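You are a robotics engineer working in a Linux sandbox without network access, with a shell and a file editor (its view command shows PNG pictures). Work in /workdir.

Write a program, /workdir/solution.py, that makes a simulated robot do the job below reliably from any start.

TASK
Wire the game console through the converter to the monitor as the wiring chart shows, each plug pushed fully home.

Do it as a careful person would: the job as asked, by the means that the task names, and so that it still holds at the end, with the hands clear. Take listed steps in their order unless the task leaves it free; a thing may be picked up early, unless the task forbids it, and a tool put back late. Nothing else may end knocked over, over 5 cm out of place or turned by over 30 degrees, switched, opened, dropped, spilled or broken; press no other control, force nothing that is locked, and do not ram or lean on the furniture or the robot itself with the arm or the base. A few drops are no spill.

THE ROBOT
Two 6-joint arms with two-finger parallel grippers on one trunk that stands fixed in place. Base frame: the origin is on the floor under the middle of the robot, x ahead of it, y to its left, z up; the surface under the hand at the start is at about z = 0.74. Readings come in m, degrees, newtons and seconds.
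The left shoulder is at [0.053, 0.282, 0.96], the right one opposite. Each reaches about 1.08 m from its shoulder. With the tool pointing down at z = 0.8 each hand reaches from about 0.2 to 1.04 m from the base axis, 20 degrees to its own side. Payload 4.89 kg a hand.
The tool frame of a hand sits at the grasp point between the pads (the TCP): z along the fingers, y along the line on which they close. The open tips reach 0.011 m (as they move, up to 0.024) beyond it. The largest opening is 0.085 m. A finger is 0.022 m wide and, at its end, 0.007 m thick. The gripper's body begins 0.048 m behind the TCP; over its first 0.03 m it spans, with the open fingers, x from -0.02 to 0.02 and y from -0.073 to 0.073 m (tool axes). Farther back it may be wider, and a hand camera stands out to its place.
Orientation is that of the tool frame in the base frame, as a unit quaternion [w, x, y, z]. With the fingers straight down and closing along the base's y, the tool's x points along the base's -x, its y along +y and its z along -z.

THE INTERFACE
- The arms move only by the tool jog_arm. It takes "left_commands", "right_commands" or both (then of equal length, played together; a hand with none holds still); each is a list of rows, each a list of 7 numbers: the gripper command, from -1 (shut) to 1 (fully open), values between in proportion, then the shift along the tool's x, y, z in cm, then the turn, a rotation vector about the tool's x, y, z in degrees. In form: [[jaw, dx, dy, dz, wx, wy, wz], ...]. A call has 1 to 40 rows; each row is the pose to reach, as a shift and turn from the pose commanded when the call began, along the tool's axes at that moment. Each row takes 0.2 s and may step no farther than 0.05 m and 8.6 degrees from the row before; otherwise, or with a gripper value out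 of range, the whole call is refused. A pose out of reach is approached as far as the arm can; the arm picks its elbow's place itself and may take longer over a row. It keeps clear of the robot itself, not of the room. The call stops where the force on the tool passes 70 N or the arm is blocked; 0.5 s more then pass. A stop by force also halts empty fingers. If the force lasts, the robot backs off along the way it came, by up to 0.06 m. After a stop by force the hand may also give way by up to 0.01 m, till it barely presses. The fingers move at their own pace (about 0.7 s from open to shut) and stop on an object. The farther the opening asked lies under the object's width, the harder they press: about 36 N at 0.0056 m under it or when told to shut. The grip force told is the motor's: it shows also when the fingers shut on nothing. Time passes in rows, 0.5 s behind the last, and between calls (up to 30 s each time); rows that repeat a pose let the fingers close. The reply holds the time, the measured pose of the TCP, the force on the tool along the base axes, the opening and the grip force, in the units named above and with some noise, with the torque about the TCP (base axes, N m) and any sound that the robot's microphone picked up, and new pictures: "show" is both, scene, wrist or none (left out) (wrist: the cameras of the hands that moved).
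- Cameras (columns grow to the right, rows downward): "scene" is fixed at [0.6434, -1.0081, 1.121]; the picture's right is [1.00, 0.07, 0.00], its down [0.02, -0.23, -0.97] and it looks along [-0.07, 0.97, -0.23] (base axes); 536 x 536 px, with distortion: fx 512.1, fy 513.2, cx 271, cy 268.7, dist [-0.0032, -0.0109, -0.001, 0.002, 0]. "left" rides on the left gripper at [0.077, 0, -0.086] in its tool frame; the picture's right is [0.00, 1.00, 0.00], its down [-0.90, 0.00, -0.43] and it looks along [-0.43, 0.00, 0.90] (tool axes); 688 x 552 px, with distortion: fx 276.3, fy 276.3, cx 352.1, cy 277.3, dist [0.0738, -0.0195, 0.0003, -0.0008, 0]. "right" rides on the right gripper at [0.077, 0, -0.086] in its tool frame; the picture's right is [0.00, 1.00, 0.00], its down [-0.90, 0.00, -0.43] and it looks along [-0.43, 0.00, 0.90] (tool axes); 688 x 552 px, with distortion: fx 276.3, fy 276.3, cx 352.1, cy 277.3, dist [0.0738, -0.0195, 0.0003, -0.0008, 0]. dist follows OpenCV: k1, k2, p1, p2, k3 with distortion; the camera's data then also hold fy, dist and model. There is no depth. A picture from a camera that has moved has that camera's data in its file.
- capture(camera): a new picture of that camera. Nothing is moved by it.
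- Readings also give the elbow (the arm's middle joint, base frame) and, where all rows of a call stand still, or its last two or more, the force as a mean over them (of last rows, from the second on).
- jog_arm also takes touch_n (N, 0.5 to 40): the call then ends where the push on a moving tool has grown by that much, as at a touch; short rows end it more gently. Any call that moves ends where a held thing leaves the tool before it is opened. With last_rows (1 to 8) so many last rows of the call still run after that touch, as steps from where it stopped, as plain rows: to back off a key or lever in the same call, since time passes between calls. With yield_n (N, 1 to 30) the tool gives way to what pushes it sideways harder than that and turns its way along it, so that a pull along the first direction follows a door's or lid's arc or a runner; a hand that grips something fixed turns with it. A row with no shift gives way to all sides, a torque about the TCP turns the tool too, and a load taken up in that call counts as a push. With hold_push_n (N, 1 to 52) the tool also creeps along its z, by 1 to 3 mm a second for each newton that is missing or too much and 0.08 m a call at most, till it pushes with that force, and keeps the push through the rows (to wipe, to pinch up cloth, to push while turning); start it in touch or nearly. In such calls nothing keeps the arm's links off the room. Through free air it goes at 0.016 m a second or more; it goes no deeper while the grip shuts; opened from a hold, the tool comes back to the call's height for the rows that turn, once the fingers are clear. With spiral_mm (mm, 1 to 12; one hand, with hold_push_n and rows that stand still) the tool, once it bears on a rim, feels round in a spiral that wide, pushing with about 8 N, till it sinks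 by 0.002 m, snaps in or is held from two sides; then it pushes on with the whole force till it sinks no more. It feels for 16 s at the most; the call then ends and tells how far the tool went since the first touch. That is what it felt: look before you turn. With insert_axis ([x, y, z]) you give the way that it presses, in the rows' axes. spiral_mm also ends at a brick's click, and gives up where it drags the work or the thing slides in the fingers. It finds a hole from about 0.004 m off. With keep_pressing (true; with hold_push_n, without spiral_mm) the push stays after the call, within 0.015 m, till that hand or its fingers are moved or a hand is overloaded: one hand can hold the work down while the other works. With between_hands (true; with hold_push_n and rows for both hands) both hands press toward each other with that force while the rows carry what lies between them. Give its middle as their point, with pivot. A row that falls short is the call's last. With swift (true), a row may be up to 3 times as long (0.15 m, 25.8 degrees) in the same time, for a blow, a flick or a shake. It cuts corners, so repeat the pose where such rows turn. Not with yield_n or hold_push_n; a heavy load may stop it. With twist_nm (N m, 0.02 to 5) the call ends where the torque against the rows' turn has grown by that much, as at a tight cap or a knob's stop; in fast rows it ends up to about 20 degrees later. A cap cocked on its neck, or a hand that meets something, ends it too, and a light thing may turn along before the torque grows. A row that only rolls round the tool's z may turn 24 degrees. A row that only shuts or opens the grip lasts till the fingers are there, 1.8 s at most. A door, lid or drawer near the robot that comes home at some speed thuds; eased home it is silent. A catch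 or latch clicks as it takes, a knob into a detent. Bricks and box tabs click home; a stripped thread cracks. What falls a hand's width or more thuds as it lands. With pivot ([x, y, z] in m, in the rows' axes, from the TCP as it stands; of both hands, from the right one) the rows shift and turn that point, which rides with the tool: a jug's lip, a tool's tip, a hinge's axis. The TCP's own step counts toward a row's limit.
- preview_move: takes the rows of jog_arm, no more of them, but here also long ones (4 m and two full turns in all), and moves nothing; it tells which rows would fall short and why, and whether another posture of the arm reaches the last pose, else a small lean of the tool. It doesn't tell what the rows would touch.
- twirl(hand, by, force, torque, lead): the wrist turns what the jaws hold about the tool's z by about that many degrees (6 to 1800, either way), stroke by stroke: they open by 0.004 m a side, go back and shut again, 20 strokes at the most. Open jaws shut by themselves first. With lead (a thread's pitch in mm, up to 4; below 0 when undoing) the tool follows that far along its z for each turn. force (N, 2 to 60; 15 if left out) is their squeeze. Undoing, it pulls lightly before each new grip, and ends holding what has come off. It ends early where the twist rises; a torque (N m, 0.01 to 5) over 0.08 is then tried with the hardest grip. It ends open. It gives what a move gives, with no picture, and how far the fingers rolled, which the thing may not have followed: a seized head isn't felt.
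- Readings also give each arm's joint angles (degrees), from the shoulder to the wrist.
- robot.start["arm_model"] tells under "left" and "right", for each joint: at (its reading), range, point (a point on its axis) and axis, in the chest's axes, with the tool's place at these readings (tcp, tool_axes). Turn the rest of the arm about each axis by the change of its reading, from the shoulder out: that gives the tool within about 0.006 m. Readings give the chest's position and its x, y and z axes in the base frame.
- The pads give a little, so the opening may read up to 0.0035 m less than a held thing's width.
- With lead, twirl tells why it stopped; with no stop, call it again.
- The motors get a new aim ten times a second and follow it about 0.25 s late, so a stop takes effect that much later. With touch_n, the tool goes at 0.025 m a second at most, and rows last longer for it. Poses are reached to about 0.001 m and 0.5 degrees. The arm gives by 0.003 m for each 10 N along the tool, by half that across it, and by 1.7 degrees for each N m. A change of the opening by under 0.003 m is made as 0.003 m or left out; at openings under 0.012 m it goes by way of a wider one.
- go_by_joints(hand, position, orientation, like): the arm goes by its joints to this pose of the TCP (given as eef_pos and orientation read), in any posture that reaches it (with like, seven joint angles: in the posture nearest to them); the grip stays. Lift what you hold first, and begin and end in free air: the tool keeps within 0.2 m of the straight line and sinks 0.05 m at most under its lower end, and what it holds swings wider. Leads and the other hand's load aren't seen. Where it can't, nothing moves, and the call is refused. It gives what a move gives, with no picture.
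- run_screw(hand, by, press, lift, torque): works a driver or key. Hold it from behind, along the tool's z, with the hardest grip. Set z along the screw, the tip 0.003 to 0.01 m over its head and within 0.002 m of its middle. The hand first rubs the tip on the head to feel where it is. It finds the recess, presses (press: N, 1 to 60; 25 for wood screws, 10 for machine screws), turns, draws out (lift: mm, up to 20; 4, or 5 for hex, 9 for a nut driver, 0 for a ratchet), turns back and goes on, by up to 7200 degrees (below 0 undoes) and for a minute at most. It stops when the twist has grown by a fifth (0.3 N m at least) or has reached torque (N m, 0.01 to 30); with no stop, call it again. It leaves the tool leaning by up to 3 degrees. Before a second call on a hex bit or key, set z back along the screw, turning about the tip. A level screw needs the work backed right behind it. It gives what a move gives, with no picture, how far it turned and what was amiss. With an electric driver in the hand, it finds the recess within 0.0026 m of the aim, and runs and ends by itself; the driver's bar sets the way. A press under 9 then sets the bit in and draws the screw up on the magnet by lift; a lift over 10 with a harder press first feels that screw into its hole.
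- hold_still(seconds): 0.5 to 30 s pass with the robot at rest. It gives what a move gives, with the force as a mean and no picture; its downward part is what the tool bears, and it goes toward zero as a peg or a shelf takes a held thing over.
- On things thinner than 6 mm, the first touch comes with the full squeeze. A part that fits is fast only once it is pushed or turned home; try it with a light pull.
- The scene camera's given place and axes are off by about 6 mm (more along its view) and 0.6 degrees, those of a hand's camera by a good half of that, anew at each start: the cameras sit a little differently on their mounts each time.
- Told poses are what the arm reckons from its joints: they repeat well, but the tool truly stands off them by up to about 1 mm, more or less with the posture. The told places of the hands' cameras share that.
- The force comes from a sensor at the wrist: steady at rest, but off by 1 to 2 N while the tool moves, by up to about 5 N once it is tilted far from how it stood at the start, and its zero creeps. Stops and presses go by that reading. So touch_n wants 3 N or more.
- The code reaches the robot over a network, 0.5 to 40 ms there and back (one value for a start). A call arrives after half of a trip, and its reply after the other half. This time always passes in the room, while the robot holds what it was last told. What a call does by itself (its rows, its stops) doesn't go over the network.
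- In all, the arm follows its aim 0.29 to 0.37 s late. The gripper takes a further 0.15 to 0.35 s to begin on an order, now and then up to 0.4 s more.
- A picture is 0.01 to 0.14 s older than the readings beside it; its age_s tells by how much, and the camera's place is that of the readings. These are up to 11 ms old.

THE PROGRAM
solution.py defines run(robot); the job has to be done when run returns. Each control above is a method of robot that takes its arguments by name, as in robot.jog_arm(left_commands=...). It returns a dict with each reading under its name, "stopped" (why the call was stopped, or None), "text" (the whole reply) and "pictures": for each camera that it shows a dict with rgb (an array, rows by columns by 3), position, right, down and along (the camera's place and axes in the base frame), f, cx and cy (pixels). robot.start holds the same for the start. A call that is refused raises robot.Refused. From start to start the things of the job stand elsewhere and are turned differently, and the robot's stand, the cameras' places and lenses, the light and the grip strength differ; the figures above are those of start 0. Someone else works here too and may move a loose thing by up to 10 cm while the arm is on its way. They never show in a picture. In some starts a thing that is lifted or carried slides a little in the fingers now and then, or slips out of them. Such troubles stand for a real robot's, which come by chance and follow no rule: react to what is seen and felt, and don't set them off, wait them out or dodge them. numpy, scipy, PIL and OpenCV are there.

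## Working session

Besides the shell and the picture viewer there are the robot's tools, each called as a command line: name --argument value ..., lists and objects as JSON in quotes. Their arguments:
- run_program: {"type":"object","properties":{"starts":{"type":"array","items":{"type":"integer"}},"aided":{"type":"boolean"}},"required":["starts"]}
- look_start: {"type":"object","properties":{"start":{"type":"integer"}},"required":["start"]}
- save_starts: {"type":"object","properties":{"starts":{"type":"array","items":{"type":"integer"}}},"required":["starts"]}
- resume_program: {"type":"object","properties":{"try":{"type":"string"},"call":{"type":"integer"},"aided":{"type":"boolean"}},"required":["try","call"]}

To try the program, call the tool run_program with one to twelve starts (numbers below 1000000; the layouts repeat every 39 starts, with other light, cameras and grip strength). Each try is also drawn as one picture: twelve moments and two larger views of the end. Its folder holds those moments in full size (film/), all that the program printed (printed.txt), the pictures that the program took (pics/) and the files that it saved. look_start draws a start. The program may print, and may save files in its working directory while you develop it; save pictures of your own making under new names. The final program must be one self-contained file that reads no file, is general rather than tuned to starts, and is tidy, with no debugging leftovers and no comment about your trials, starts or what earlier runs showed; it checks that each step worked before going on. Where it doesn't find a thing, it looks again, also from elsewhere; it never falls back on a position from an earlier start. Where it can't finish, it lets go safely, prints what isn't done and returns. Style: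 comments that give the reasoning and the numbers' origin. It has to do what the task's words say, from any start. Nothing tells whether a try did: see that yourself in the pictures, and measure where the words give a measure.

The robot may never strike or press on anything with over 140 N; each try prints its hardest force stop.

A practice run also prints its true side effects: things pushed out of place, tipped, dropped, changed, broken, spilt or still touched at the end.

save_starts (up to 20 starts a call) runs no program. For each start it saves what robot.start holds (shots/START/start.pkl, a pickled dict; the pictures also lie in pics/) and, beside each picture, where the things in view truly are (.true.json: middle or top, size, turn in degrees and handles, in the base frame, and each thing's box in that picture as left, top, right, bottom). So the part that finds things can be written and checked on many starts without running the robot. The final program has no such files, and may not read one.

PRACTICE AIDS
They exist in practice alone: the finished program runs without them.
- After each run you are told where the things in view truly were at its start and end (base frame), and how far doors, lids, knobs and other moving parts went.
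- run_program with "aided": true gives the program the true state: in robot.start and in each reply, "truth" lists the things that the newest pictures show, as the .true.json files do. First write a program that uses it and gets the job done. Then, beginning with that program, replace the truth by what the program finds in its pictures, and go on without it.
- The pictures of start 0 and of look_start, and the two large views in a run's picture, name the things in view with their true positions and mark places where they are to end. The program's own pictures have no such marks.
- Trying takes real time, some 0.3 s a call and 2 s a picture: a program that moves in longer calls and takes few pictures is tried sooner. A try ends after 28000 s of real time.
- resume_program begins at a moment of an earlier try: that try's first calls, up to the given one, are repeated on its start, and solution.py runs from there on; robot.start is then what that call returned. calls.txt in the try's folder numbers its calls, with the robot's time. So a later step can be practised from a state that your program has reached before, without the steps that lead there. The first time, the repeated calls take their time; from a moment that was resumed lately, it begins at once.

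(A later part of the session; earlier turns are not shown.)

```bash
cd /workdir; head -c 29000 src/p5_job.py
```

```text
# -------------------------------------------------------------------- the job

GRIP_BACK = 15.0      # the pads' middle lies this far behind a plug's front: 4 mm stay free
TIP_GAP = 1.5         # between the fingertips and the bench in a grasp
TRAVEL_HEIGHT = 110   # of the TCP: the fingertips pass over the devices and all cords
SLACK = 10.0          # by which the fingers open wider than a plug


class Setback(Exception):
    """A step did not work and has to be tried afresh."""


@dataclass(frozen=True)
class Port:
    """A socket that the chart wants a plug in."""
    model: Model
    socket: Socket

    def __str__(self):
        return f'{self.model.name} {self.socket.label}'


PORTS = {colour: [Port(model, next(s for s in model.sockets if s.label == label)) for model, label in ends]
         for colour, ends in CHART.items()}
# The leads that lie nearest the devices go first, so that fewer cords come to
# run over loose plugs. A lead's first plug is the one that draws its loop
# towards the middle of the bench; otherwise the loop could slide off the edge.
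ORDER = [PORTS[colour][end] for colour, first in (('black', 0), ('red', 0), ('blue', 1), ('green', 1))
         for end in (first, 1 - first)]


@dataclass(frozen=True)
class Hold:
    """How a plug sits in the hand: the tool's lean with the plug level, and the
    plug's front in the tool frame."""
    kind: Kind
    lean: float
    front: np.ndarray

    @classmethod
    def planned(cls, kind, lean):
        reach, sin, cos = tip_reach(kind.width), np.sin(np.radians(lean)), np.cos(np.radians(lean))
        above = TIP_GAP + reach * cos + 11 * abs(sin) - kind.height / 2
        return cls(kind, lean, np.array([GRIP_BACK + reach * sin, 0, -above]) @ Pose(UP, 0, lean).axes)

    def pose(self, plug):
        """The tool's pose that has a plug at its place in the fingers."""
        pose = Pose(plug.front, plug.heading, self.lean)
        return replace(pose, place=plug.front - pose.axes @ self.front)

    def parts_at(self, pose):
        axes = turn('ZYX', [pose.heading, self.lean - pose.lean, pose.roll])
        return [pose.place + pose.axes @ self.front + part @ axes.T for part in self.kind.parts()]


class Wiring:
    def __init__(self, robot):
        self.arms = [Arm(robot, 'right'), Arm(robot, 'left')]
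        self.arm = None        # the one at work; the other is parked
        self.devices = {}
        self.loose = []        # plugs seen lying on the bench
        self.seated = set()    # ports that hold their plug

    # -- getting about

    def room(self, pose, opening):
        """The least distance between the hand and a device."""
        points = pose.place + hand_points(round(opening)) @ pose.axes.T
        return min((device.distance(points).min() for device in self.devices.values()), default=np.inf)

    def reaches(self, arm, pose):
        """Whether an arm gets to a pose with its wrist and forearm (60 mm in
        radius) clear of the devices."""
        joints = arm.joint_places(arm.unwrapped(pose))
        if joints is None:
            return False
        spots = np.vstack([joints[4:6], (2 * joints[4] + joints[3]) / 3])
        return all(device.distance(spots).min() > 65 for device in self.devices.values())

    def park(self, arm):
        """Draw a hand back towards its own shoulder, swung 45 degrees outward."""
        heading = bearing(arm.first_pose.place - arm.base) + 45 * np.sign(arm.base[1])
        parked = Pose(at_height(arm.base + 290 * ahead(heading), TABLE + 400), heading)
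        arm.move(arm.aim.at_least(TRAVEL_HEIGHT), arm.aim.at_least(280), parked, opening=FULL_OPENING)

    def use(self, arm):
        if arm is not self.arm:
            self.park(next(other for other in self.arms if other is not arm))
            self.arm = arm

    def use_arm_for(self, *poses):
        """Put an arm to work that reaches all these poses, if there is one."""
        for arm in sorted(self.arms, key=lambda a: a is not self.arm):
            if all(self.reaches(arm, pose) for pose in poses):
                self.use(arm)
                return True
        return False

    def travel(self, pose, opening=None, height=TRAVEL_HEIGHT, **options):
        """Go up, over and down to a pose, as low as the devices allow."""
        arm = self.arm
        pose = arm.unwrapped(pose)
        if len(self.devices) < len(MODELS):
            height = 270   # over the tallest, wherever it stands
        for level in (height, height + 50, height + 100, 290):
            start, end = arm.aim.at_least(level), pose.at_least(level)
            if all(self.room(start.towards(end, share), max(arm.opening, opening or 0)) > 8
                   for share in np.linspace(0, 1, 15)):
                break
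        if opening is not None and arm.aim.place[2] < TABLE + 80:
            arm.move(start)   # the fingers change their opening only above the cords
        for path in ((start, end, pose), (pose,)):
            if not arm.move(*path, opening=opening, **options):
                return False
            if np.linalg.norm(arm.pose.place - pose.place) < 4 and arm.pose.angle_to(pose) < 3:
                return True
        return False

    def look_from(self, pose):
        """A picture with open fingers from a pose, or from as near it as an arm gets."""
        for shift in (0, 50, 100):
            for arm in sorted(self.arms, key=lambda a: a is not self.arm):
                outward = at_height(pose.place - arm.base, 0)
                reach = np.linalg.norm(outward)   # 550 is the middle of its range
                near = replace(pose, place=pose.place + np.sign(550 - reach) * shift * outward / reach)
                if self.reaches(arm, near) and self.room(near, FULL_OPENING) > 15:
                    self.use(arm)
                    self.travel(near, FULL_OPENING)
                    return arm.look()
        return None

    # -- the devices

    def taken(self):
        return {model: [port.socket for port in self.seated if port.model is model] for model in MODELS}

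    def seated_plug(self, port):
        device = self.devices[port.model]
        return Plug(port.socket.kind, device.mouth(port.socket), device.heading)

    def behind_devices(self, view, but=None):
        """Mask of the pixels that the known devices fill."""
        return view.cover([part for model, device in self.devices.items() if model is not but
                           for part in device.parts(2)]) > 0

    def spot_devices(self, view):
        """Add the missing devices that a picture shows. A front that is partly
        hidden counts only once the others, which could be taken for it, are known."""
        facing = self.arm.pose.heading
        while len(self.devices) < len(MODELS):
            missing = [model for model in MODELS if model not in self.devices]
            found = search_devices(view, self.behind_devices(view), missing, view.place + 300 * ahead(facing),
                                   420, facing + np.arange(-60, 61, 2), self.taken())
            for device in sorted(found.values(), key=lambda d: -d.score):
                inside = device.point(np.arange(-70, 71, 10), 30, 10)
                if (device.score > 0.86 and device.shown > (0.85 if len(missing) > 1 else 0.45)
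                        and all(other.distance(inside).min() > 0 for other in self.devices.values())):
                    self.devices[device.model] = device
            if len(self.devices) + len(missing) == len(MODELS):
                return

    def find_devices(self):
        """Look over the bench until each device's front has been seen. The hands
        start above the work, so the search starts between them."""
        middle = at_height(sum(arm.first_pose.place for arm in self.arms) / 2, TABLE + 270)
        for swing, aside, back in ((0, 0, 60), (0, -150, 60), (0, 150, 60), (-35, 0, 60), (35, 0, 60),
                                   (0, 0, -60), (-35, -150, 0), (35, 150, 0), (0, 0, 160)):
            missing = [model for model in MODELS if model not in self.devices]
            if not missing:
                return
            pose = Pose(middle, 20 + swing, 25).moved(-back, aside)
            if self.devices:   # the devices stand in a row, some 220 mm apart
                known = self.devices.get(CONVERTER) or next(iter(self.devices.values()))
                along = 220 * (MODELS.index(missing[0]) - MODELS.index(known.model))
                pose = Pose(known.point(along, 270, -120), known.heading + swing, 25).moved(-back, aside / 2)
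            view = self.look_from(pose)
            if view is not None:
                self.spot_devices(view)
        if len(self.devices) < len(MODELS):
            raise Setback('a device is not in sight')

    def refit(self, view, model, held=()):
        """Update a device's place from a close picture; False if it is not there."""
        hidden = self.behind_devices(view, model) | (cv2.dilate(view.cover(held), disc(5)) > 0)
        device = fit_device(view, hidden, self.devices[model], self.taken()[model])
        if device.score < 0.8:
            device = search_devices(view, hidden, [model], device.origin, 130,
                                    device.heading + np.arange(-30, 31, 2), self.taken())[model]
            if device.score < 0.88 or device.shown < 0.45:
                return False
        self.devices[model] = device
        return True

    def access(self, monitor):
        """How far the converter stands from the hand and the cord at the
        monitor's nearest socket."""
        socket = monitor.model.sockets[0]
        home = Hold.planned(socket.kind, 0).pose(Plug(socket.kind, monitor.mouth(socket), monitor.heading))
        hand = hand_points(round(socket.kind.width + SLACK)) @ home.axes.T
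        cord = monitor.point(socket.offset - 4, SOCKET_HEIGHT, np.arange(-80, 0, 10))
        points = np.vstack([home.place + hand, home.moved(-socket.kind.tip - 12).place + hand, cord])
        return self.devices[CONVERTER].distance(points).min()

    def slide_path(self):
        """The shortest slide of the monitor to its right that frees its sockets. On
        the way it is turned into line as far as two fingers can, 0.3 degrees a mm."""
        converter, depth = self.devices[CONVERTER], MONITOR.boxes[0][3]
        path = [self.devices[MONITOR]]
        while self.access(path[-1]) < 12 and len(path) < 30:
            last = path[-1]
            middle = last.point(5, 0, depth / 2)
            for angle in (np.clip(wrap(converter.heading - last.heading), -1.5, 1.5), 0):
                heading = last.heading + angle
                step = replace(last, origin=middle - depth / 2 * ahead(heading), heading=heading)
                if converter.distance(step.point(np.arange(-114, 115, 4), 0)).min() > 4:
                    break
            path.append(step)
        return path

    def make_room(self):
        """Where the monitor stands behind the converter, slide it out sideways,
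        with both fingertips against the side of its base."""
        opening, lean = 70, 18   # the lean keeps the hand off the screen

        def against(monitor, roll, gap=0):
            skew = np.degrees(np.arctan(np.sin(np.radians(lean)) * np.tan(np.radians(roll))))
            pose = Pose(UP, monitor.heading - 90 - skew, lean, roll)   # both tips touch at once
            return replace(pose, place=monitor.point(-114 - gap, 34, 62) - pose.axes @ [-11, 0, tip_reach(opening)])

        for _ in range(3):
            if self.access(self.devices[MONITOR]) > 3:
                return
            path = self.slide_path()
            for roll in (0, 10, 20, 30):   # a roll lengthens the reach
                start = against(path[0], roll, 12)
                if self.room(start, opening) > 2 and self.use_arm_for(start, against(path[-1], roll)):
                    break
            else:
                raise Setback('cannot get beside the monitor')
            arm = self.arm
            if self.travel(start.moved(up=70), opening) and arm.move(arm.near(start), step=10, touch_n=8):
                arm.move(*(arm.near(against(monitor, roll, -3)) for monitor in path), step=6, touch_n=38)
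            arm.move(arm.aim.moved(-15), arm.aim.moved(-15, 0, 80))
            self.devices[MONITOR] = path[-1]
            view = self.look_from(Pose(path[-1].point(0, 200, -130), path[-1].heading, 20))
            if view is None or not self.refit(view, MONITOR):
                del self.devices[MONITOR]
                self.find_devices()
            else:
                self.note_plugs(view)

    # -- the loose plugs

    def hidden(self, view):
        """Where devices and the plugs in them stand in a picture."""
        plugs = view.cover([part for port in self.seated for part in self.seated_plug(port).parts()])
        return self.behind_devices(view) | (cv2.dilate(plugs, disc(3)) > 0)

    def note_plugs(self, view):
        """Replace what is known of loose plugs by what a picture shows."""
        hidden = self.hidden(view)
        sure = (view.clear & ~hidden).astype(np.float32)
        bench = replace(self.devices[CONVERTER], model=BENCH)
        seen = [plug for plug in find_plugs(view, hidden) if bench.distance(plug.middle) < 5]
        kept = [plug for plug in self.loose if sample(sure, view.project(plug.parts()[0])).mean() < 0.9]
        self.loose = distinct(seen + kept)
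        return seen

    def candidates(self, kind):
        """The loose plugs of a kind: the clearest ones, as many as are still needed."""
        needed = sum(port.socket.kind is kind and port not in self.seated for port in ORDER)
        return [plug for plug in self.loose if plug.kind is kind][:needed], needed

    def survey(self, kinds):
        """Look over the bench before the devices until the plugs of these kinds are clear."""
        row = self.devices[CONVERTER]
        for along, out, height, swing in ((0, 150, 270, 0), (-170, 110, 210, 0), (190, 110, 210, 0),
                                          (-120, 230, 200, -20), (140, 230, 200, 20),
                                          (-260, 120, 230, 50), (260, 90, 250, -30)):
            if all(len(plugs) == needed and all(p.score > 0.66 for p in plugs)
                   for plugs, needed in map(self.candidates, kinds)):
                return
            view = self.look_from(Pose(row.point(along, height, -out), row.heading + swing, 10))
            if view is not None:
                self.note_plugs(view)

    def choose_plug(self, port):
        """Of two like plugs, the one that keeps the lead from crossing itself:
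        the plug on the left, seen from the cord, goes to the left socket."""
        kind = port.socket.kind
        self.survey([kind])
        plugs, _ = self.candidates(kind)
        if not plugs:
            raise Setback(f'no loose {kind.name} plug in sight')
        if len(plugs) == 2:
            pointing = bearing(ahead(plugs[0].heading) + ahead(plugs[1].heading))
            plugs.sort(key=lambda plug: -plug.front @ ahead(pointing + 90))
            return plugs[PORTS[kind.colour].index(port)]
        return plugs[0]

    # -- taking a plug

    def plan(self, plug, port):
        """Put an arm to work that reaches both the plug and the socket, and say
        how it is to hold the plug. Leaning the hand lengthens its reach."""
        for lean in (0, 10, 20, 30):
            hold = Hold.planned(plug.kind, lean)
            grasp = hold.pose(plug)
            if self.use_arm_for(grasp, grasp.moved(up=60), hold.pose(self.seated_plug(port)).moved(8)):
                return hold
        raise Setback('no arm reaches both the plug and the socket')

    def inspect(self, plug):
        """Look closely at a plug from above and behind, with the fingers set to take
        it, until it lies where the hand expects it."""
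        opening = plug.kind.width + SLACK
        for _ in range(3):
            grasp = Hold.planned(plug.kind, 0).pose(plug)
            above = [replace(grasp, lean=lean).moved(forward, 0, up)
                     for lean in (0, 15) for up in (65, 90, 130) for forward in (35, 10, -15)]
            pose = next((p for p in above if self.room(p, opening) > 8 and self.use_arm_for(p)), None)
            if pose is None or not self.travel(pose, opening):
                raise Setback('cannot get above the plug')
            view = self.arm.look()
            seen = [p for p in self.note_plugs(view) if p.kind is plug.kind]
            nearest = min(seen, key=lambda p: np.linalg.norm(p.middle - plug.middle), default=None)
            if nearest is None or np.linalg.norm(nearest.middle - plug.middle) > 120:
                self.loose = [p for p in self.loose if p is not plug]
                raise Setback('the plug is no longer there')
            steady = np.linalg.norm(nearest.middle - plug.middle) < 20 and abs(wrap(nearest.heading - plug.heading)) < 20
            plug = nearest
            if steady:
                break
        return plug, view

    def drag_clear(self, plug):
        """Draw a plug out from beside a device, where the hand is too wide to take
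        it. Facing the device the shut fingers are slim; they come down behind the
        plug or, where there is no gap, on top of it."""
        arm = self.arm
        device = min(self.devices.values(), key=lambda d: d.distance(plug.middle + 20 * UP))
        heading = min(device.heading + np.arange(0, 360, 45),
                      key=lambda h: device.distance(plug.middle + 20 * UP + 5 * ahead(h)))
        top = Pose(at_height(plug.middle, TABLE + TIP_GAP + tip_reach(0) + 2), heading, 10).moved(-4)
        across = abs(np.sin(np.radians(plug.heading - heading)))
        behind = top.moved(across * plug.kind.width / 2 + (1 - across) * plug.kind.length + 14)
        spots = [behind] + [top.moved(-back) for back in range(0, 20, 3)]
        spot = next((p for p in spots if self.room(p, 0) > 2 and self.reaches(arm, p)), None)
        if spot is None or not self.travel(spot.moved(up=50), 0):
            raise Setback('cannot get at the plug beside a device')
        spot = arm.near(spot)
        arm.move(spot.moved(up=20))
        if arm.move(spot, step=3, touch_n=5):
            arm.move(arm.aim.moved(-60), step=8, touch_n=12)
        else:
            arm.move(arm.aim.moved(-45), step=5, hold_push_n=7)
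        arm.move(arm.aim.moved(3, 0, 40))
        return replace(plug, front=plug.front - 35 * ahead(heading))

    def landing(self, plug, view, hold):
        """Where the fingers can come down without catching a cord, as (forward,
        left, opening) in the plug's frame. If they cannot do so round the plug,
        they land on a free spot before or behind it and sweep their way to it."""
        kind = plug.kind
        forward, left = np.meshgrid(np.arange(-110.0, 91), np.arange(-60.0, 61))
        own = cv2.dilate(view.cover(plug.parts()), disc(4)) > 0
        leads = sum(view.colours[c] * (~own if c == kind.colour else 1) for c in COLOURS) * ~self.hidden(view)
        leads = cv2.morphologyEx(leads.astype(np.float32), cv2.MORPH_OPEN, disc(1))
        ground = plug.point(forward, left) + (3 - kind.height / 2) * UP
        clutter = view.resample(leads, ground) > 0.5
        unseen = view.resample(view.clear.astype(np.float32), ground) < 0.5

        def count(mask, x0, x1, middle, inner, outer):
            return mask[(forward >= x0) & (forward <= x1) & (abs(left - middle) >= inner) & (abs(left - middle) <= outer)].sum()

        grip, grasp = -GRIP_BACK, hold.pose(plug)
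        covered = count(clutter, grip, kind.tip, 0, 0, kind.width / 2) > 6
        for opening in (kind.width + SLACK, kind.width + 6):
            if (not covered and count(clutter, grip - 13, grip + 13, 0, 0, opening / 2 + 8) <= 6
                    and self.room(grasp, opening) > 2):
                return grip, 0.0, opening
        options = []
        for x in np.arange(kind.tip + 15, kind.tip + 46, 5):
            for y in np.arange(-15, 16, 3):
                options.append((count(clutter, x - 13, x + 13, y, 0, 9.5) + 0.1 * count(unseen, x - 13, x + 13, y, 0, 9.5)
                                + 0.2 * (x - kind.tip) + 0.5 * abs(y), x, y, 0.0))
        for x in np.arange(-kind.length - 20, -kind.length - 41, -5):
            cord = view.resample(view.colours[kind.colour], ground)[:, abs(forward[0] - x) <= 11].mean(1) * (abs(left[:, 0]) < 15)
            y = cord @ left[:, 0] / (cord.sum() + 1e-6)
            others = clutter & (view.resample(view.colours[kind.colour], ground) < 0.3)
            options.append((count(clutter, x - 13, x + 13, y, 4.5, 14) + count(others, x - 13, x + 13, y, 0, 4.5)
                            + 15 + 0.2 * (-x - kind.length) + 100 * covered, x, y, 10.0))
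        for _, x, y, opening in sorted(options):
            spot = grasp.moved(x - grip, y)
            if self.room(spot, kind.width + 8) > 2 and self.reaches(self.arm, spot):
                return x, y, opening
        return grip, 0.0, kind.width + 6

    def pick(self, port):
        """Grip the plug for a port where it lies. Returns that plug and the hold."""
        plug = self.choose_plug(port)
        kind = plug.kind
        for _ in range(3):
            plug, view = self.inspect(plug)
            if self.room(Hold.planned(kind, 0).pose(plug), kind.width + 8) > 2:
                break
            plug = self.drag_clear(plug)
        else:
            raise Setback('the plug lies too near a device')
        looked = self.arm
        hold = self.plan(plug, port)
        arm = self.arm
        if arm is not looked:
            plug, view = self.inspect(plug)
        forward, left, opening = self.landing(plug, view, hold)
        grasp = arm.unwrapped(hold.pose(plug))
        spot = grasp.moved(forward + GRIP_BACK, left)
        if abs(grasp.heading - arm.aim.heading) > 90:
            self.travel(spot.moved(up=65))
        arm.move(spot.moved(up=45), spot.moved(up=16), step=25, opening=opening)
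        if not arm.move(spot, step=4, touch_n=8):
            arm.move(arm.aim.moved(up=40))
            raise Setback('something is under the fingers')
        if opening < kind.width:
            arm.grip(kind.width + 8)
            arm.move(grasp.moved(forward + GRIP_BACK), grasp, step=8)
        arm.grip(0)
        if not -2.5 < arm.opening - kind.width < 1.5:
            self.let_go(kind)
            raise Setback('the fingers did not close on the plug')
        # The pads centre the plug; along its length and in height it stays where it lay.
        front = (plug.front - arm.pose.place) @ arm.pose.axes
        return plug, replace(hold, front=front * [1, 0, 1])

    def let_go(self, kind):
        """Ease off any push, so that the hand does not spring forward, and lift away."""
        arm = self.arm
        load = -arm.force @ ahead(arm.pose.heading)
        if load > 6:
            arm.move(arm.aim.moved(-GIVE * (load - 3)))
        arm.grip(kind.width + SLACK)
        arm.move(arm.aim.moved(-3, 0, 58), step=20)

    def holds(self, kind):
        return self.arm.opening > kind.width - 4

    def put_back(self, plug, hold):
        """Lay a held plug down again where it was taken from."""
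        arm = self.arm
        if self.holds(hold.kind):
            grasp = arm.unwrapped(hold.pose(plug))
            self.travel(grasp.moved(up=25), height=100, touch_n=10)
            arm.move(replace(arm.aim, place=at_height(arm.aim.place, grasp.place[2])), step=4, touch_n=6)
        else:
            self.loose = [p for p in self.loose if p is not plug]
        self.let_go(hold.kind)

    # -- plugging it in

    def offset(self, view, kind, parts, hidden):
        """How well a plug matches its expected outline in a picture, and by how
        much it seems to lie further ahead."""
        score, shift = match_outline(view, evidence(view, kind.colour, hidden), parts, 14)
        middle, sleeve = parts[0].mean(0), parts[1].mean(0)
        along = (middle - sleeve) / np.linalg.norm(middle - sleeve)
        per_mm = view.project(middle + along) - view.project(middle)
        return score, shift @ per_mm / (per_mm @ per_mm)

    def aim_at(self, hold, port):
        """Carry the plug to above and before its socket, look at both, and return
        the pose that has it home. The carry stops if a cord pulls."""
        arm, kind = self.arm, hold.kind
        for _ in range(3):
            home = hold.pose(self.seated_plug(port))
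            watch = replace(home, lean=max(home.lean, 12)).moved(-kind.tip - 22, 0, 45)
            arrived = self.travel(watch, height=100, touch_n=7)
            if not self.holds(kind):
                raise Setback('the plug slipped out of the fingers')
            if not arrived:
                raise Setback('the carry was held up')
            view = arm.look()
            held = hold.parts_at(arm.pose)
            score, slide = self.offset(view, kind, held, np.zeros(view.shape, bool))
            if score < 0.35 or abs(slide) > 3:
                raise Setback('the plug has moved in the fingers')
            if not self.refit(view, port.model, held):
                del self.devices[port.model]
                raise Setback('the device is no longer there')
            if port.model is MONITOR and self.access(self.devices[MONITOR]) < 1:
                raise Setback('the converter is in the way')
            seen = hold.pose(self.seated_plug(port))
            if np.linalg.norm(seen.place - home.place) < 15:
                return arm.near(seen)
        raise Setback('the device does not stay put')

    def press_home(self, home):
        """Push until the plug snaps in. The aim lies only so far beyond home that
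        the arm's give makes some 25 N: the monitor slides from about 20 N on."""
        arm = self.arm
        way = (home.place - arm.aim.place) @ ahead(home.heading)
        arm.move(arm.aim.moved(way + 8), step=1.5, touch_n=24)
        return arm.snapped

    def insert(self, hold, port):
        """Straight in as seen; failing that, by feeling for the socket."""
        arm, kind = self.arm, hold.kind
        for feel in (False, True, True):
            home = self.aim_at(hold, port)
            ready = home.moved(-kind.tip - 6)
            if not arm.move(ready.moved(-5, 0, 8), ready, step=20):
                raise Setback('something is in the way before the socket')
            if feel:
                arm.jog([arm.aim] * 5, hold_push_n=10, spiral_mm=5,
                        insert_axis=(ahead(home.heading) @ arm.aim.axes).tolist())
            if arm.snapped or self.press_home(home):
                return
            arm.move(arm.aim.moved(-kind.tip - 20), step=4)
        raise Setback('the plug did not go in')

    def connect(self, port):
        self.find_devices()
        self.make_room()
        plug, hold = self.pick(port)
        try:
            self.insert(hold, port)
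        except Setback:
            self.put_back(plug, hold)
            raise
        self.let_go(hold.kind)
        self.loose = [p for p in self.loose if p is not plug]
        self.seated.add(port)

    # -- the whole

    def check(self):
        """Look at each device and strike off the ports whose plug is not home."""
        for model in MODELS:
            device = self.devices[model]
            view = self.look_from(Pose(device.point(0, 130, -55), device.heading, 10))
            if view is None or not self.refit(view, model):
                continue
            for port in [port for port in self.seated if port.model is model]:
                plug = self.seated_plug(port)
                score, slide = self.offset(view, plug.kind, plug.parts(), np.zeros(view.shape, bool))

    def work(self):
        self.find_devices()
        self.make_room()
        self.survey(KINDS)
        for port in ORDER:
            for _ in range(4):
                try:
                    self.connect(port)
                    break
                except Setback as setback:
                    print(f'{port}: {setback}')
        self.check()
        row = self.devices[CONVERTER]
        self.look_from(Pose(row.point(0, 270, -190), row.heading, 20))


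def run(robot):
    Wiring(robot).work()
```

```bash
cd /workdir; cat lg; cat mv.py; cat tools/ds.py; cat tools/sub.py; ls runs runs/011_start29 runs/011_start29/film
```

```text
#!/bin/bash
# lg RUN FROM TO [width]: compact log of calls FROM..TO
awk -v a=$2 -v b=$3 '{n=substr($1,2)+0; if ($1 ~ /^\[[0-9]/) c=n; if (c>=a && c<=b) print}' runs/$1/log.txt | grep -v "'show'" | sed -E "s/ +/ /g; s/ t[0-9]+\]/]/; s/\{'touch_n': ([0-9]+)\.0\}/T\1/; s/the force on the tool changed by.*/TOUCH/; s/([0-9])\.[0-9],/\1,/g; s/, /,/g; s/jog //" | cut -c1-${4:-150}
import sys; from tools.ds import *
# mv.py out cols scale run:i[:x0,y0,x1,y1] ...
k=float(sys.argv[2]); ims=[]
for a in sys.argv[3:]:
    p=a.split(':')
    for i in p[1].split(','):
        f=glob.glob(f'runs/{p[0]}/film/{i[1:]}*')[0] if i[0]=='f' else f'runs/{p[0]}/v{int(i):03d}.png'
        im=cv2.imread(f)[...,::-1]
        if len(p)>2: x0,y0,x1,y1=map(int,p[2].split(',')); im=im[y0:y1,x0:x1]
        ims.append(text(cv2.resize(im,None,fx=k,fy=k,interpolation=cv2.INTER_AREA if k<1 else cv2.INTER_CUBIC),p[0][9:]+':'+i))
save('view/a.png',tile(ims,int(sys.argv[1])))
import sys,glob,pickle,os; sys.path.insert(0,'/workdir')
from sol import *
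def load(f): return pickle.load(open(f,'rb'))
def save(f,im): cv2.imwrite(f,np.clip(im,0,255).astype(np.uint8)[...,::-1] if im.ndim==3 else np.clip(im,0,255).astype(np.uint8))
_m={}
def mount(s,n):
    f=f'/workdir/view/mount_{s}_{n}.pkl'
    if not os.path.exists(f):
        g=[load(f'/workdir/shots/{s}/start.pkl')['pictures'][n]]
        if 1<=s<=12: g+=[load(f)['pic'] for f in sorted(glob.glob(f'/workdir/runs/007_start{s}/{n[0].upper()}_*.pkl')) if 'shut' not in f][:2]
        pickle.dump(calibrate_mount(g),open(f,'wb'))
    return load(f)
def oldview(f,s,n):
    d=load(f); return View(d['pic'],d['p']*1000,d['R'],mount(s,n),d.get('w',.085)*1000)
def tile(ims,cols):
    h=max(i.shape[0] for i in ims); w=max(i.shape[1] for i in ims)
    ims=[np.pad(i if i.ndim==3 else np.dstack([i]*3),((0,h-i.shape[0]),(0,w-i.shape[1]),(0,0))) for i in ims]
    while len(ims)%cols: ims.append(ims[0]*0)
    return np.vstack([np.hstack(ims[i:i+cols]) for i in range(0,len(ims),cols)])
def text(im,t,p=(4,14),c=(255,0,255),sc=.5):
    im=np.ascontiguousarray(np.clip(im,0,255).astype(np.uint8)); cv2.putText(im,str(t),p,0,sc,c,1); return im
BY={m.name:m for m in MODELS}
def runview(run,i):
    d=load(f'/workdir/runs/{run}/views.pkl')[i]
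    pic=dict(d['pic'],rgb=cv2.imread(f'/workdir/runs/{run}/v{i:03d}.png')[...,::-1])
    v=View(pic,d['tcp'],d['axes'],d['mount'],d['w']); v.d=d; v.n=i
    v.devices={BY[n]:Device(BY[n],o,h) for n,o,h in d['devices']}
    return v
def wire(im,v,c,col=(255,0,255),k=1):
    for i in range(8):
        for b in (1,2,4):
            if not i&b:
                p=v.project(c[i]+np.linspace(0,1,12)[:,None]*(c[i|b]-c[i]))
                cv2.polylines(im,[np.round(((p+.5)*k-.5)*8).astype(np.int32)],False,col,1,cv2.LINE_AA,3)
def big(v,k): return np.ascontiguousarray(cv2.resize(v.rgb,None,fx=k,fy=k,interpolation=cv2.INTER_CUBIC).clip(0,255).astype(np.uint8))
def sub(f,a,b):
    f='/workdir/src/'+f; s=open(f).read(); assert s.count(a)==1,(f,a,s.count(a)); open(f,'w').write(s.replace(a,b))
def between(f,a,b,new):
    f='/workdir/src/'+f; s=open(f).read(); i=s.index(a); j=s.index(b,i) if b else len(s); open(f,'w').write(s[:i]+new+s[j:])
runs:
003_start0
004_start1
005_start0
006_start0
007_start1
007_start10
007_start11
007_start12
007_start2
007_start3
007_start4
007_start5
007_start6
007_start7
007_start8
007_start9
008_start0
008_start14
008_start3
008_start30
009_start14
010_start30
011_start0
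011_start14
011_start17
011_start20
011_start24
011_start29
011_start3
011_start30

runs/011_start29:
calls.txt
film
film.png
log.txt
pics
printed.txt
solution.py
v000.png
v001.png
v002.png
v003.png
v004.png
v005.png
v006.png
v007.png
v008.png
v009.png
v010.png
v011.png
v012.png
v013.png
v014.png
v015.png
v016.png
v017.png
v018.png
v019.png
v020.png
v021.png
v022.png
v023.png
v024.png
v025.png
v026.png
v027.png
v028.png
v029.png
v030.png
v031.png
v032.png
v033.png
v034.png
v035.png
v036.png
v037.png
v038.png
v039.png
v040.png
v041.png
v042.png
v043.png
v044.png
v045.png
v046.png
v047.png
v048.png
v049.png
v050.png
v051.png
v052.png
v053.png
v054.png
views.pkl

runs/011_start29/film:
00_0s.png
01_24s.png
02_49s.png
03_66s.png
04_91s.png
05_112s.png
06_155s.png
07_186s.png
08_237s.png
09_288s.png
10_363s.png
11_422s.png
```

```bash
cd /workdir; grep -n "PRINT" runs/011_start29/log.txt; grep -v " jog " runs/011_start29/log.txt | cut -c1-260 | head -120
```

```text
81:[44 t113] PRINT monitor INPUT B: the plug is no longer there
87:[46 t118] PRINT monitor INPUT B: the plug is no longer there
121:[62 t161] PRINT monitor INPUT B: the plug is no longer there
155:[78 t204] PRINT monitor INPUT B: the plug is no longer there
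255:[126 t332] PRINT monitor SOUND IN: the plug is no longer there
265:[130 t343] PRINT monitor SOUND IN: the plug is no longer there
275:[134 t354] PRINT monitor SOUND IN: the plug is no longer there
285:[138 t364] PRINT monitor SOUND IN: the plug is no longer there
295:[142 t375] PRINT console SOUND OUT: the plug is no longer there
305:[146 t386] PRINT console SOUND OUT: the plug is no longer there
315:[150 t396] PRINT console SOUND OUT: the plug is no longer there
325:[154 t407] PRINT console SOUND OUT: the plug is no longer there
[3 t6] VIEW 0 look_from
[3 t6] search_devices  -> <console [636.4, 273.2] h48.8 s0.97 v1.00> <converter [771.2, 96.0] h45.0 s0.95 v1.00> <monitor [654.9, 256.5] h48.6 s0.57 v1.00>
[3 t6] search_devices  -> <monitor [844.0, -2.5] h46.7 s0.73 v0.54>
[5 t18] VIEW 1 look_from
[5 t18] search_devices  -> <monitor [918.5, -82.8] h43.2 s0.96 v0.99>
[7 t25] VIEW 2 look_from
[7 t25] note_plugs  -> (<screen [779.6, 45.8] h127 s0.90> <screen [744.4, 19.8] h125 s0.89> <video [560.2, 116.9] h-39 s0.89> <round power [628.0, 5.1] h141 s0.87> <flat power [655.7, 39.6] h140 s0.87> <video [601.8, 165.7] h-40 s0.87> <sound [727.1, -153.8] h
[7 t25] choose_plug ( converter SCREEN OUT) -> <screen [744.4, 19.8] h125 s0.89>
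[9 t32] VIEW 3 inspect
[9 t32] note_plugs  -> (<screen [778.0, 45.6] h125 s0.91> <round power [625.6, 4.5] h140 s0.90> <flat power [653.5, 38.9] h140 s0.80> <sound [710.0, -142.1] h-41 s0.51>)
[11 t37] VIEW 4 inspect
[11 t37] note_plugs  -> (<screen [741.5, 18.9] h127 s0.92> <flat power [653.3, 38.5] h141 s0.91> <round power [625.0, 4.4] h141 s0.91> <screen [777.4, 45.8] h126 s0.84>)
[11 t37] inspect  -> (<screen [777.4, 45.8] h126 s0.84> view4)
[16 t50] drag_clear  -> <screen [752.6, 21.0] h126 s0.84>
[19 t56] VIEW 5 inspect
[19 t56] note_plugs  -> (<flat power [653.1, 38.8] h141 s0.92> <round power [625.3, 4.9] h140 s0.89> <screen [722.9, 2.9] h138 s0.78> <sound [714.0, -145.3] h-40 s0.58>)
[21 t60] VIEW 6 inspect
[21 t60] note_plugs  -> (<screen [774.2, 41.7] h128 s0.91> <round power [626.0, 4.7] h140 s0.86> <sound [725.5, -154.5] h-38 s0.86> <screen [723.7, 3.3] h137 s0.80> <round power [657.2, 42.3] h134 s0.68>)
[21 t60] inspect  -> (<screen [723.7, 3.3] h137 s0.80> view6)
[21 t60] plan  -> H(screen l0 [-15.0, 0.0, 19.7])
[21 t60] landing  -> (23.30 0 0.00)
[26 t71] pick  -> (<screen [723.7, 3.3] h137 s0.80> H(screen l0 [-15.0, 0.0, 19.8]))
[28 t79] VIEW 7 aim_at
[28 t79] offset ( view7 screen  arr) -> (0.58 -0.09)
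[28 t79] refit <converter [771.2, 96.0] h45.0 s0.95 v1.00> -> True <converter [769.0, 95.5] h45.3 s0.96 v0.61>
[28 t79] aim_at  -> P[796.6, 47.1, 794.1] h45.3 l0.0
[30 t84] press_home  -> True
[32 t87] choose_plug ( monitor INPUT B) -> <screen [774.2, 41.7] h128 s0.91>
[34 t92] VIEW 8 inspect
[34 t92] note_plugs  -> (<flat power [653.6, 37.8] h135 s0.92> <round power [625.3, 4.3] h141 s0.90> <screen [774.7, 46.0] h119 s0.58>)
[34 t92] inspect  -> (<screen [774.7, 46.0] h119 s0.58> view8)
[39 t104] drag_clear  -> <screen [750.1, 21.2] h119 s0.58>
[42 t109] VIEW 9 inspect
[42 t109] note_plugs  -> (<flat power [653.3, 38.1] h135 s0.91> <round power [625.3, 4.6] h140 s0.90> <screen [781.2, 49.6] h111 s0.53>)
[44 t113] VIEW 10 inspect
[44 t113] note_plugs  -> (<flat power [652.8, 38.3] h136 s0.92> <round power [625.1, 5.1] h140 s0.90> <sound [719.6, -149.5] h-38 s0.64>)
[44 t113] PRINT monitor INPUT B: the plug is no longer there
[44 t113] choose_plug ( monitor INPUT B) -> <screen [774.2, 41.7] h128 s0.91>
[46 t118] VIEW 11 inspect
[46 t118] note_plugs  -> (<flat power [653.0, 37.5] h136 s0.92> <round power [624.6, 4.2] h141 s0.91>)
[46 t118] PRINT monitor INPUT B: the plug is no longer there
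[48 t124] VIEW 12 look_from
[48 t124] note_plugs  -> (<video [560.2, 117.6] h-39 s0.88> <flat power [655.2, 38.8] h135 s0.88> <video [601.6, 165.9] h-41 s0.88> <sound [726.8, -153.2] h-38 s0.87> <round power [627.8, 5.9] h140 s0.87> <sound [699.6, -187.9] h-39 s0.83>)
[50 t129] VIEW 13 look_from
[50 t129] note_plugs  -> (<video [602.9, 164.6] h-40 s0.94> <video [560.7, 115.3] h-41 s0.93> <round power [628.6, 4.3] h140 s0.87> <flat power [656.7, 37.0] h135 s0.85> <screen [782.3, 50.9] h111 s0.56>)
[52 t134] VIEW 14 look_from
[52 t134] note_plugs  -> (<flat power [653.9, 38.5] h135 s0.92> <round power [626.1, 5.0] h140 s0.90> <sound [725.6, -153.5] h-38 s0.84> <screen [781.7, 48.5] h112 s0.58>)
[54 t139] VIEW 15 look_from
[54 t139] note_plugs  -> (<video [561.1, 115.6] h-41 s0.93> <video [602.6, 164.6] h-40 s0.93> <sound [727.9, -153.9] h-38 s0.88> <sound [700.6, -188.6] h-38 s0.87> <round power [630.2, 3.7] h140 s0.87> <flat power [657.4, 37.4] h135 s0.84> <screen [783.8, 49.0
[56 t145] VIEW 16 look_from
[56 t145] note_plugs  -> (<round power [626.6, 6.4] h140 s0.90> <sound [726.8, -153.4] h-38 s0.82> <video [558.8, 118.6] h-38 s0.80> <sound [699.7, -188.0] h-38 s0.78> <flat power [656.4, 37.6] h135 s0.67> <screen [782.7, 51.1] h111 s0.63>)
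[58 t150] VIEW 17 look_from
[58 t150] note_plugs  -> (<video [560.3, 115.8] h-40 s0.94> <video [602.2, 164.9] h-40 s0.93>)
[60 t156] VIEW 18 look_from
[60 t156] note_plugs  -> ()
[60 t156] choose_plug ( monitor INPUT B) -> <screen [782.7, 51.1] h111 s0.63>
[62 t161] VIEW 19 inspect
[62 t161] note_plugs  -> (<flat power [653.0, 37.5] h136 s0.91> <round power [625.4, 4.3] h140 s0.90> <sound [718.7, -148.7] h-38 s0.60>)
[62 t161] PRINT monitor INPUT B: the plug is no longer there
[64 t167] VIEW 20 look_from
[64 t167] note_plugs  -> (<flat power [655.6, 39.1] h135 s0.89> <round power [628.2, 5.6] h140 s0.89> <video [559.8, 116.9] h-40 s0.89> <video [601.7, 165.8] h-40 s0.88> <sound [727.4, -153.0] h-37 s0.86> <sound [700.3, -187.7] h-38 s0.84>)
[66 t172] VIEW 21 look_from
[66 t172] note_plugs  -> (<video [602.8, 164.1] h-40 s0.94> <video [561.0, 115.2] h-40 s0.93> <round power [628.6, 4.2] h140 s0.87> <flat power [657.0, 36.9] h135 s0.85> <screen [782.5, 50.8] h111 s0.57>)
[68 t177] VIEW 22 look_from
[68 t177] note_plugs  -> (<flat power [654.4, 38.7] h135 s0.92> <round power [626.4, 5.3] h140 s0.91> <sound [725.9, -153.4] h-38 s0.84> <screen [782.0, 48.6] h112 s0.58>)
[70 t182] VIEW 23 look_from
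[70 t182] note_plugs  -> (<video [561.1, 115.5] h-41 s0.94> <video [602.5, 164.4] h-41 s0.93> <sound [701.3, -189.1] h-38 s0.88> <round power [629.9, 3.9] h140 s0.88> <sound [728.1, -154.1] h-38 s0.88> <flat power [657.5, 37.3] h135 s0.84> <screen [783.8, 48.3
[72 t187] VIEW 24 look_from
[72 t187] note_plugs  -> (<round power [626.7, 6.5] h140 s0.90> <sound [726.1, -153.3] h-39 s0.83> <video [558.3, 119.4] h-39 s0.81> <sound [699.1, -188.0] h-38 s0.79> <flat power [656.4, 38.3] h134 s0.66> <screen [782.3, 51.2] h112 s0.64>)
[74 t193] VIEW 25 look_from
[74 t193] note_plugs  -> (<video [560.6, 115.6] h-41 s0.94> <video [602.7, 164.7] h-40 s0.93>)
[76 t198] VIEW 26 look_from
[76 t198] note_plugs  -> ()
[76 t198] choose_plug ( monitor INPUT B) -> <screen [782.3, 51.2] h112 s0.64>
[78 t204] VIEW 27 inspect
[78 t204] note_plugs  -> (<flat power [652.9, 37.9] h136 s0.91> <round power [625.1, 4.8] h140 s0.90> <sound [719.6, -149.6] h-39 s0.64>)
[78 t204] PRINT monitor INPUT B: the plug is no longer there
[78 t204] choose_plug ( converter 5 V IN) -> <round power [625.1, 4.8] h140 s0.90>
[80 t209] VIEW 28 inspect
[80 t209] note_plugs  -> (<flat power [654.3, 38.6] h135 s0.94> <round power [626.3, 5.2] h140 s0.93>)
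[80 t209] inspect  -> (<round power [626.3, 5.2] h140 s0.93> view28)
[80 t209] plan  -> H(round power l0 [-15.0, 0.0, 19.8])
[80 t209] landing  -> (-15.00 0.00 21.30)
[83 t215] pick  -> (<round power [626.3, 5.2] h140 s0.93> H(round power l0 [-14.4, 0.0, 20.1]))
[85 t225] VIEW 29 aim_at
[85 t225] offset ( view29 round power  arr) -> (0.49 -0.17)
[85 t225] refit <converter [769.0, 95.5] h45.3 s0.96 v0.61> -> True <converter [769.0, 94.9] h44.9 s0.92 v0.74>
[85 t225] aim_at  -> P[762.8, 80.7, 794.4] h44.9 l0.0
[87 t231] press_home  -> True
[89 t234] choose_plug ( monitor 5 V OUT) -> <flat power [654.3, 38.6] h135 s0.94>
[91 t238] VIEW 30 inspect
[91 t238] note_plugs  -> (<flat power [644.8, 47.3] h153 s0.94> <video [557.2, 117.5] h-40 s0.65>)
[91 t238] inspect  -> (<flat power [644.8, 47.3] h153 s0.94> view30)
[91 t238] plan  -> H(flat power l0 [-15.0, 0.0, 20.4])
[91 t238] landing  -> (-15.00 0.00 27.00)
[94 t245] pick  -> (<flat power [644.8, 47.3] h153 s0.94> H(flat power l0 [-15.1, 0.0, 20.1]))
[96 t258] VIEW 31 aim_at
[96 t258] offset ( view31 flat power  arr) -> (0.54 0.17)
[96 t258] refit <monitor [918.5, -82.8] h43.2 s0.96 v0.99> -> True <monitor [918.7, -83.7] h43.0 s0.98 v0.77>
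[96 t258] aim_at  -> P[850.4, -32.5, 794.4] h43.0 l0.0
[98 t264] press_home  -> True
[100 t266] choose_plug ( converter VIDEO IN) -> <video [560.6, 115.6] h-41 s0.94>
[102 t271] VIEW 32 inspect
[102 t271] note_plugs  -> (<video [602.1, 163.1] h-40 s0.95> <video [560.0, 113.7] h-41 s0.95>)
[102 t271] inspect  -> (<video [560.0, 113.7] h-41 s0.95> view32)
[102 t271] plan  -> H(video l0 [-15.0, 0.0, 16.7])
[102 t271] landing  -> (-15.00 0.00 44.00)
[105 t277] pick  -> (<video [560.0, 113.7] h-41 s0.95> H(video l0 [-14.6, 0.0, 16.7]))
[107 t289] VIEW 33 aim_at
[107 t289] offset ( view33 video  arr) -> (0.67 -0.15)
[107 t289] refit <converter [769.0, 94.9] h44.9 s0.92 v0.74> -> True <converter [770.0, 95.2] h44.3 s0.94 v0.36>
[107 t289] aim_at  -> P[724.5, 121.0, 791.0] h44.3 l0.0
[109 t294] press_home  -> True
[111 t297] choose_plug ( console VIDEO OUT) -> <video [602.1, 163.1] h-40 s0.95>
[113 t302] VIEW 34 inspect
[113 t302] note_plugs  -> (<video [607.3, 166.4] h-25 s0.94>)
[113 t302] inspect  -> (<video [607.3, 166.4] h-25 s0.94> view34)
[113 t302] plan  -> H(video l0 [-15.0, 0.0, 16.7])
[113 t302] landing  -> (21.50 0 0.00)
[118 t311] pick  -> (<video [607.3, 166.4] h-25 s0.94> H(video l0 [-14.4, -0.0, 16.4]))
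```

```bash
cd /workdir; python mv.py 3 0.75 011_start29:2,3,4,5,8,11; grep -v " jog " runs/011_start29/log.txt | cut -c1-200 | sed -n 121,145p
```

```text
[120 t319] VIEW 35 aim_at
[120 t319] offset ( view35 video  arr) -> (0.67 -0.04)
[120 t319] refit <console [636.4, 273.2] h48.8 s0.97 v1.00> -> True <console [635.3, 272.2] h48.8 s0.96 v0.46>
[120 t319] aim_at  -> P[667.9, 224.5, 790.7] h48.8 l0.0
[122 t324] press_home  -> True
[124 t327] choose_plug ( monitor SOUND IN) -> <sound [699.1, -188.0] h-38 s0.79>
[126 t332] VIEW 36 inspect
[126 t332] note_plugs  -> ()
[126 t332] PRINT monitor SOUND IN: the plug is no longer there
[128 t337] VIEW 37 look_from
[128 t337] note_plugs  -> (<sound [727.1, -153.2] h-38 s0.86> <sound [699.9, -188.0] h-39 s0.84> <round power [760.0, -44.3] h98 s0.63>)
[128 t337] choose_plug ( monitor SOUND IN) -> <sound [699.9, -188.0] h-39 s0.84>
[130 t343] VIEW 38 inspect
[130 t343] note_plugs  -> ()
[130 t343] PRINT monitor SOUND IN: the plug is no longer there
[132 t348] VIEW 39 look_from
[132 t348] note_plugs  -> (<sound [727.6, -153.7] h-38 s0.87> <sound [700.3, -188.5] h-38 s0.84> <round power [760.3, -44.7] h98 s0.64> <round power [771.3, -95.9] h-72 s0.50>)
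[132 t348] choose_plug ( monitor SOUND IN) -> <sound [700.3, -188.5] h-38 s0.84>
[134 t354] VIEW 40 inspect
[134 t354] note_plugs  -> ()
[134 t354] PRINT monitor SOUND IN: the plug is no longer there
[136 t358] VIEW 41 look_from
[136 t358] note_plugs  -> (<sound [727.3, -153.9] h-39 s0.87> <sound [700.2, -188.6] h-39 s0.85> <round power [760.4, -44.7] h98 s0.63>)
[136 t358] choose_plug ( monitor SOUND IN) -> <sound [700.2, -188.6] h-39 s0.85>
[138 t364] VIEW 42 inspect
```

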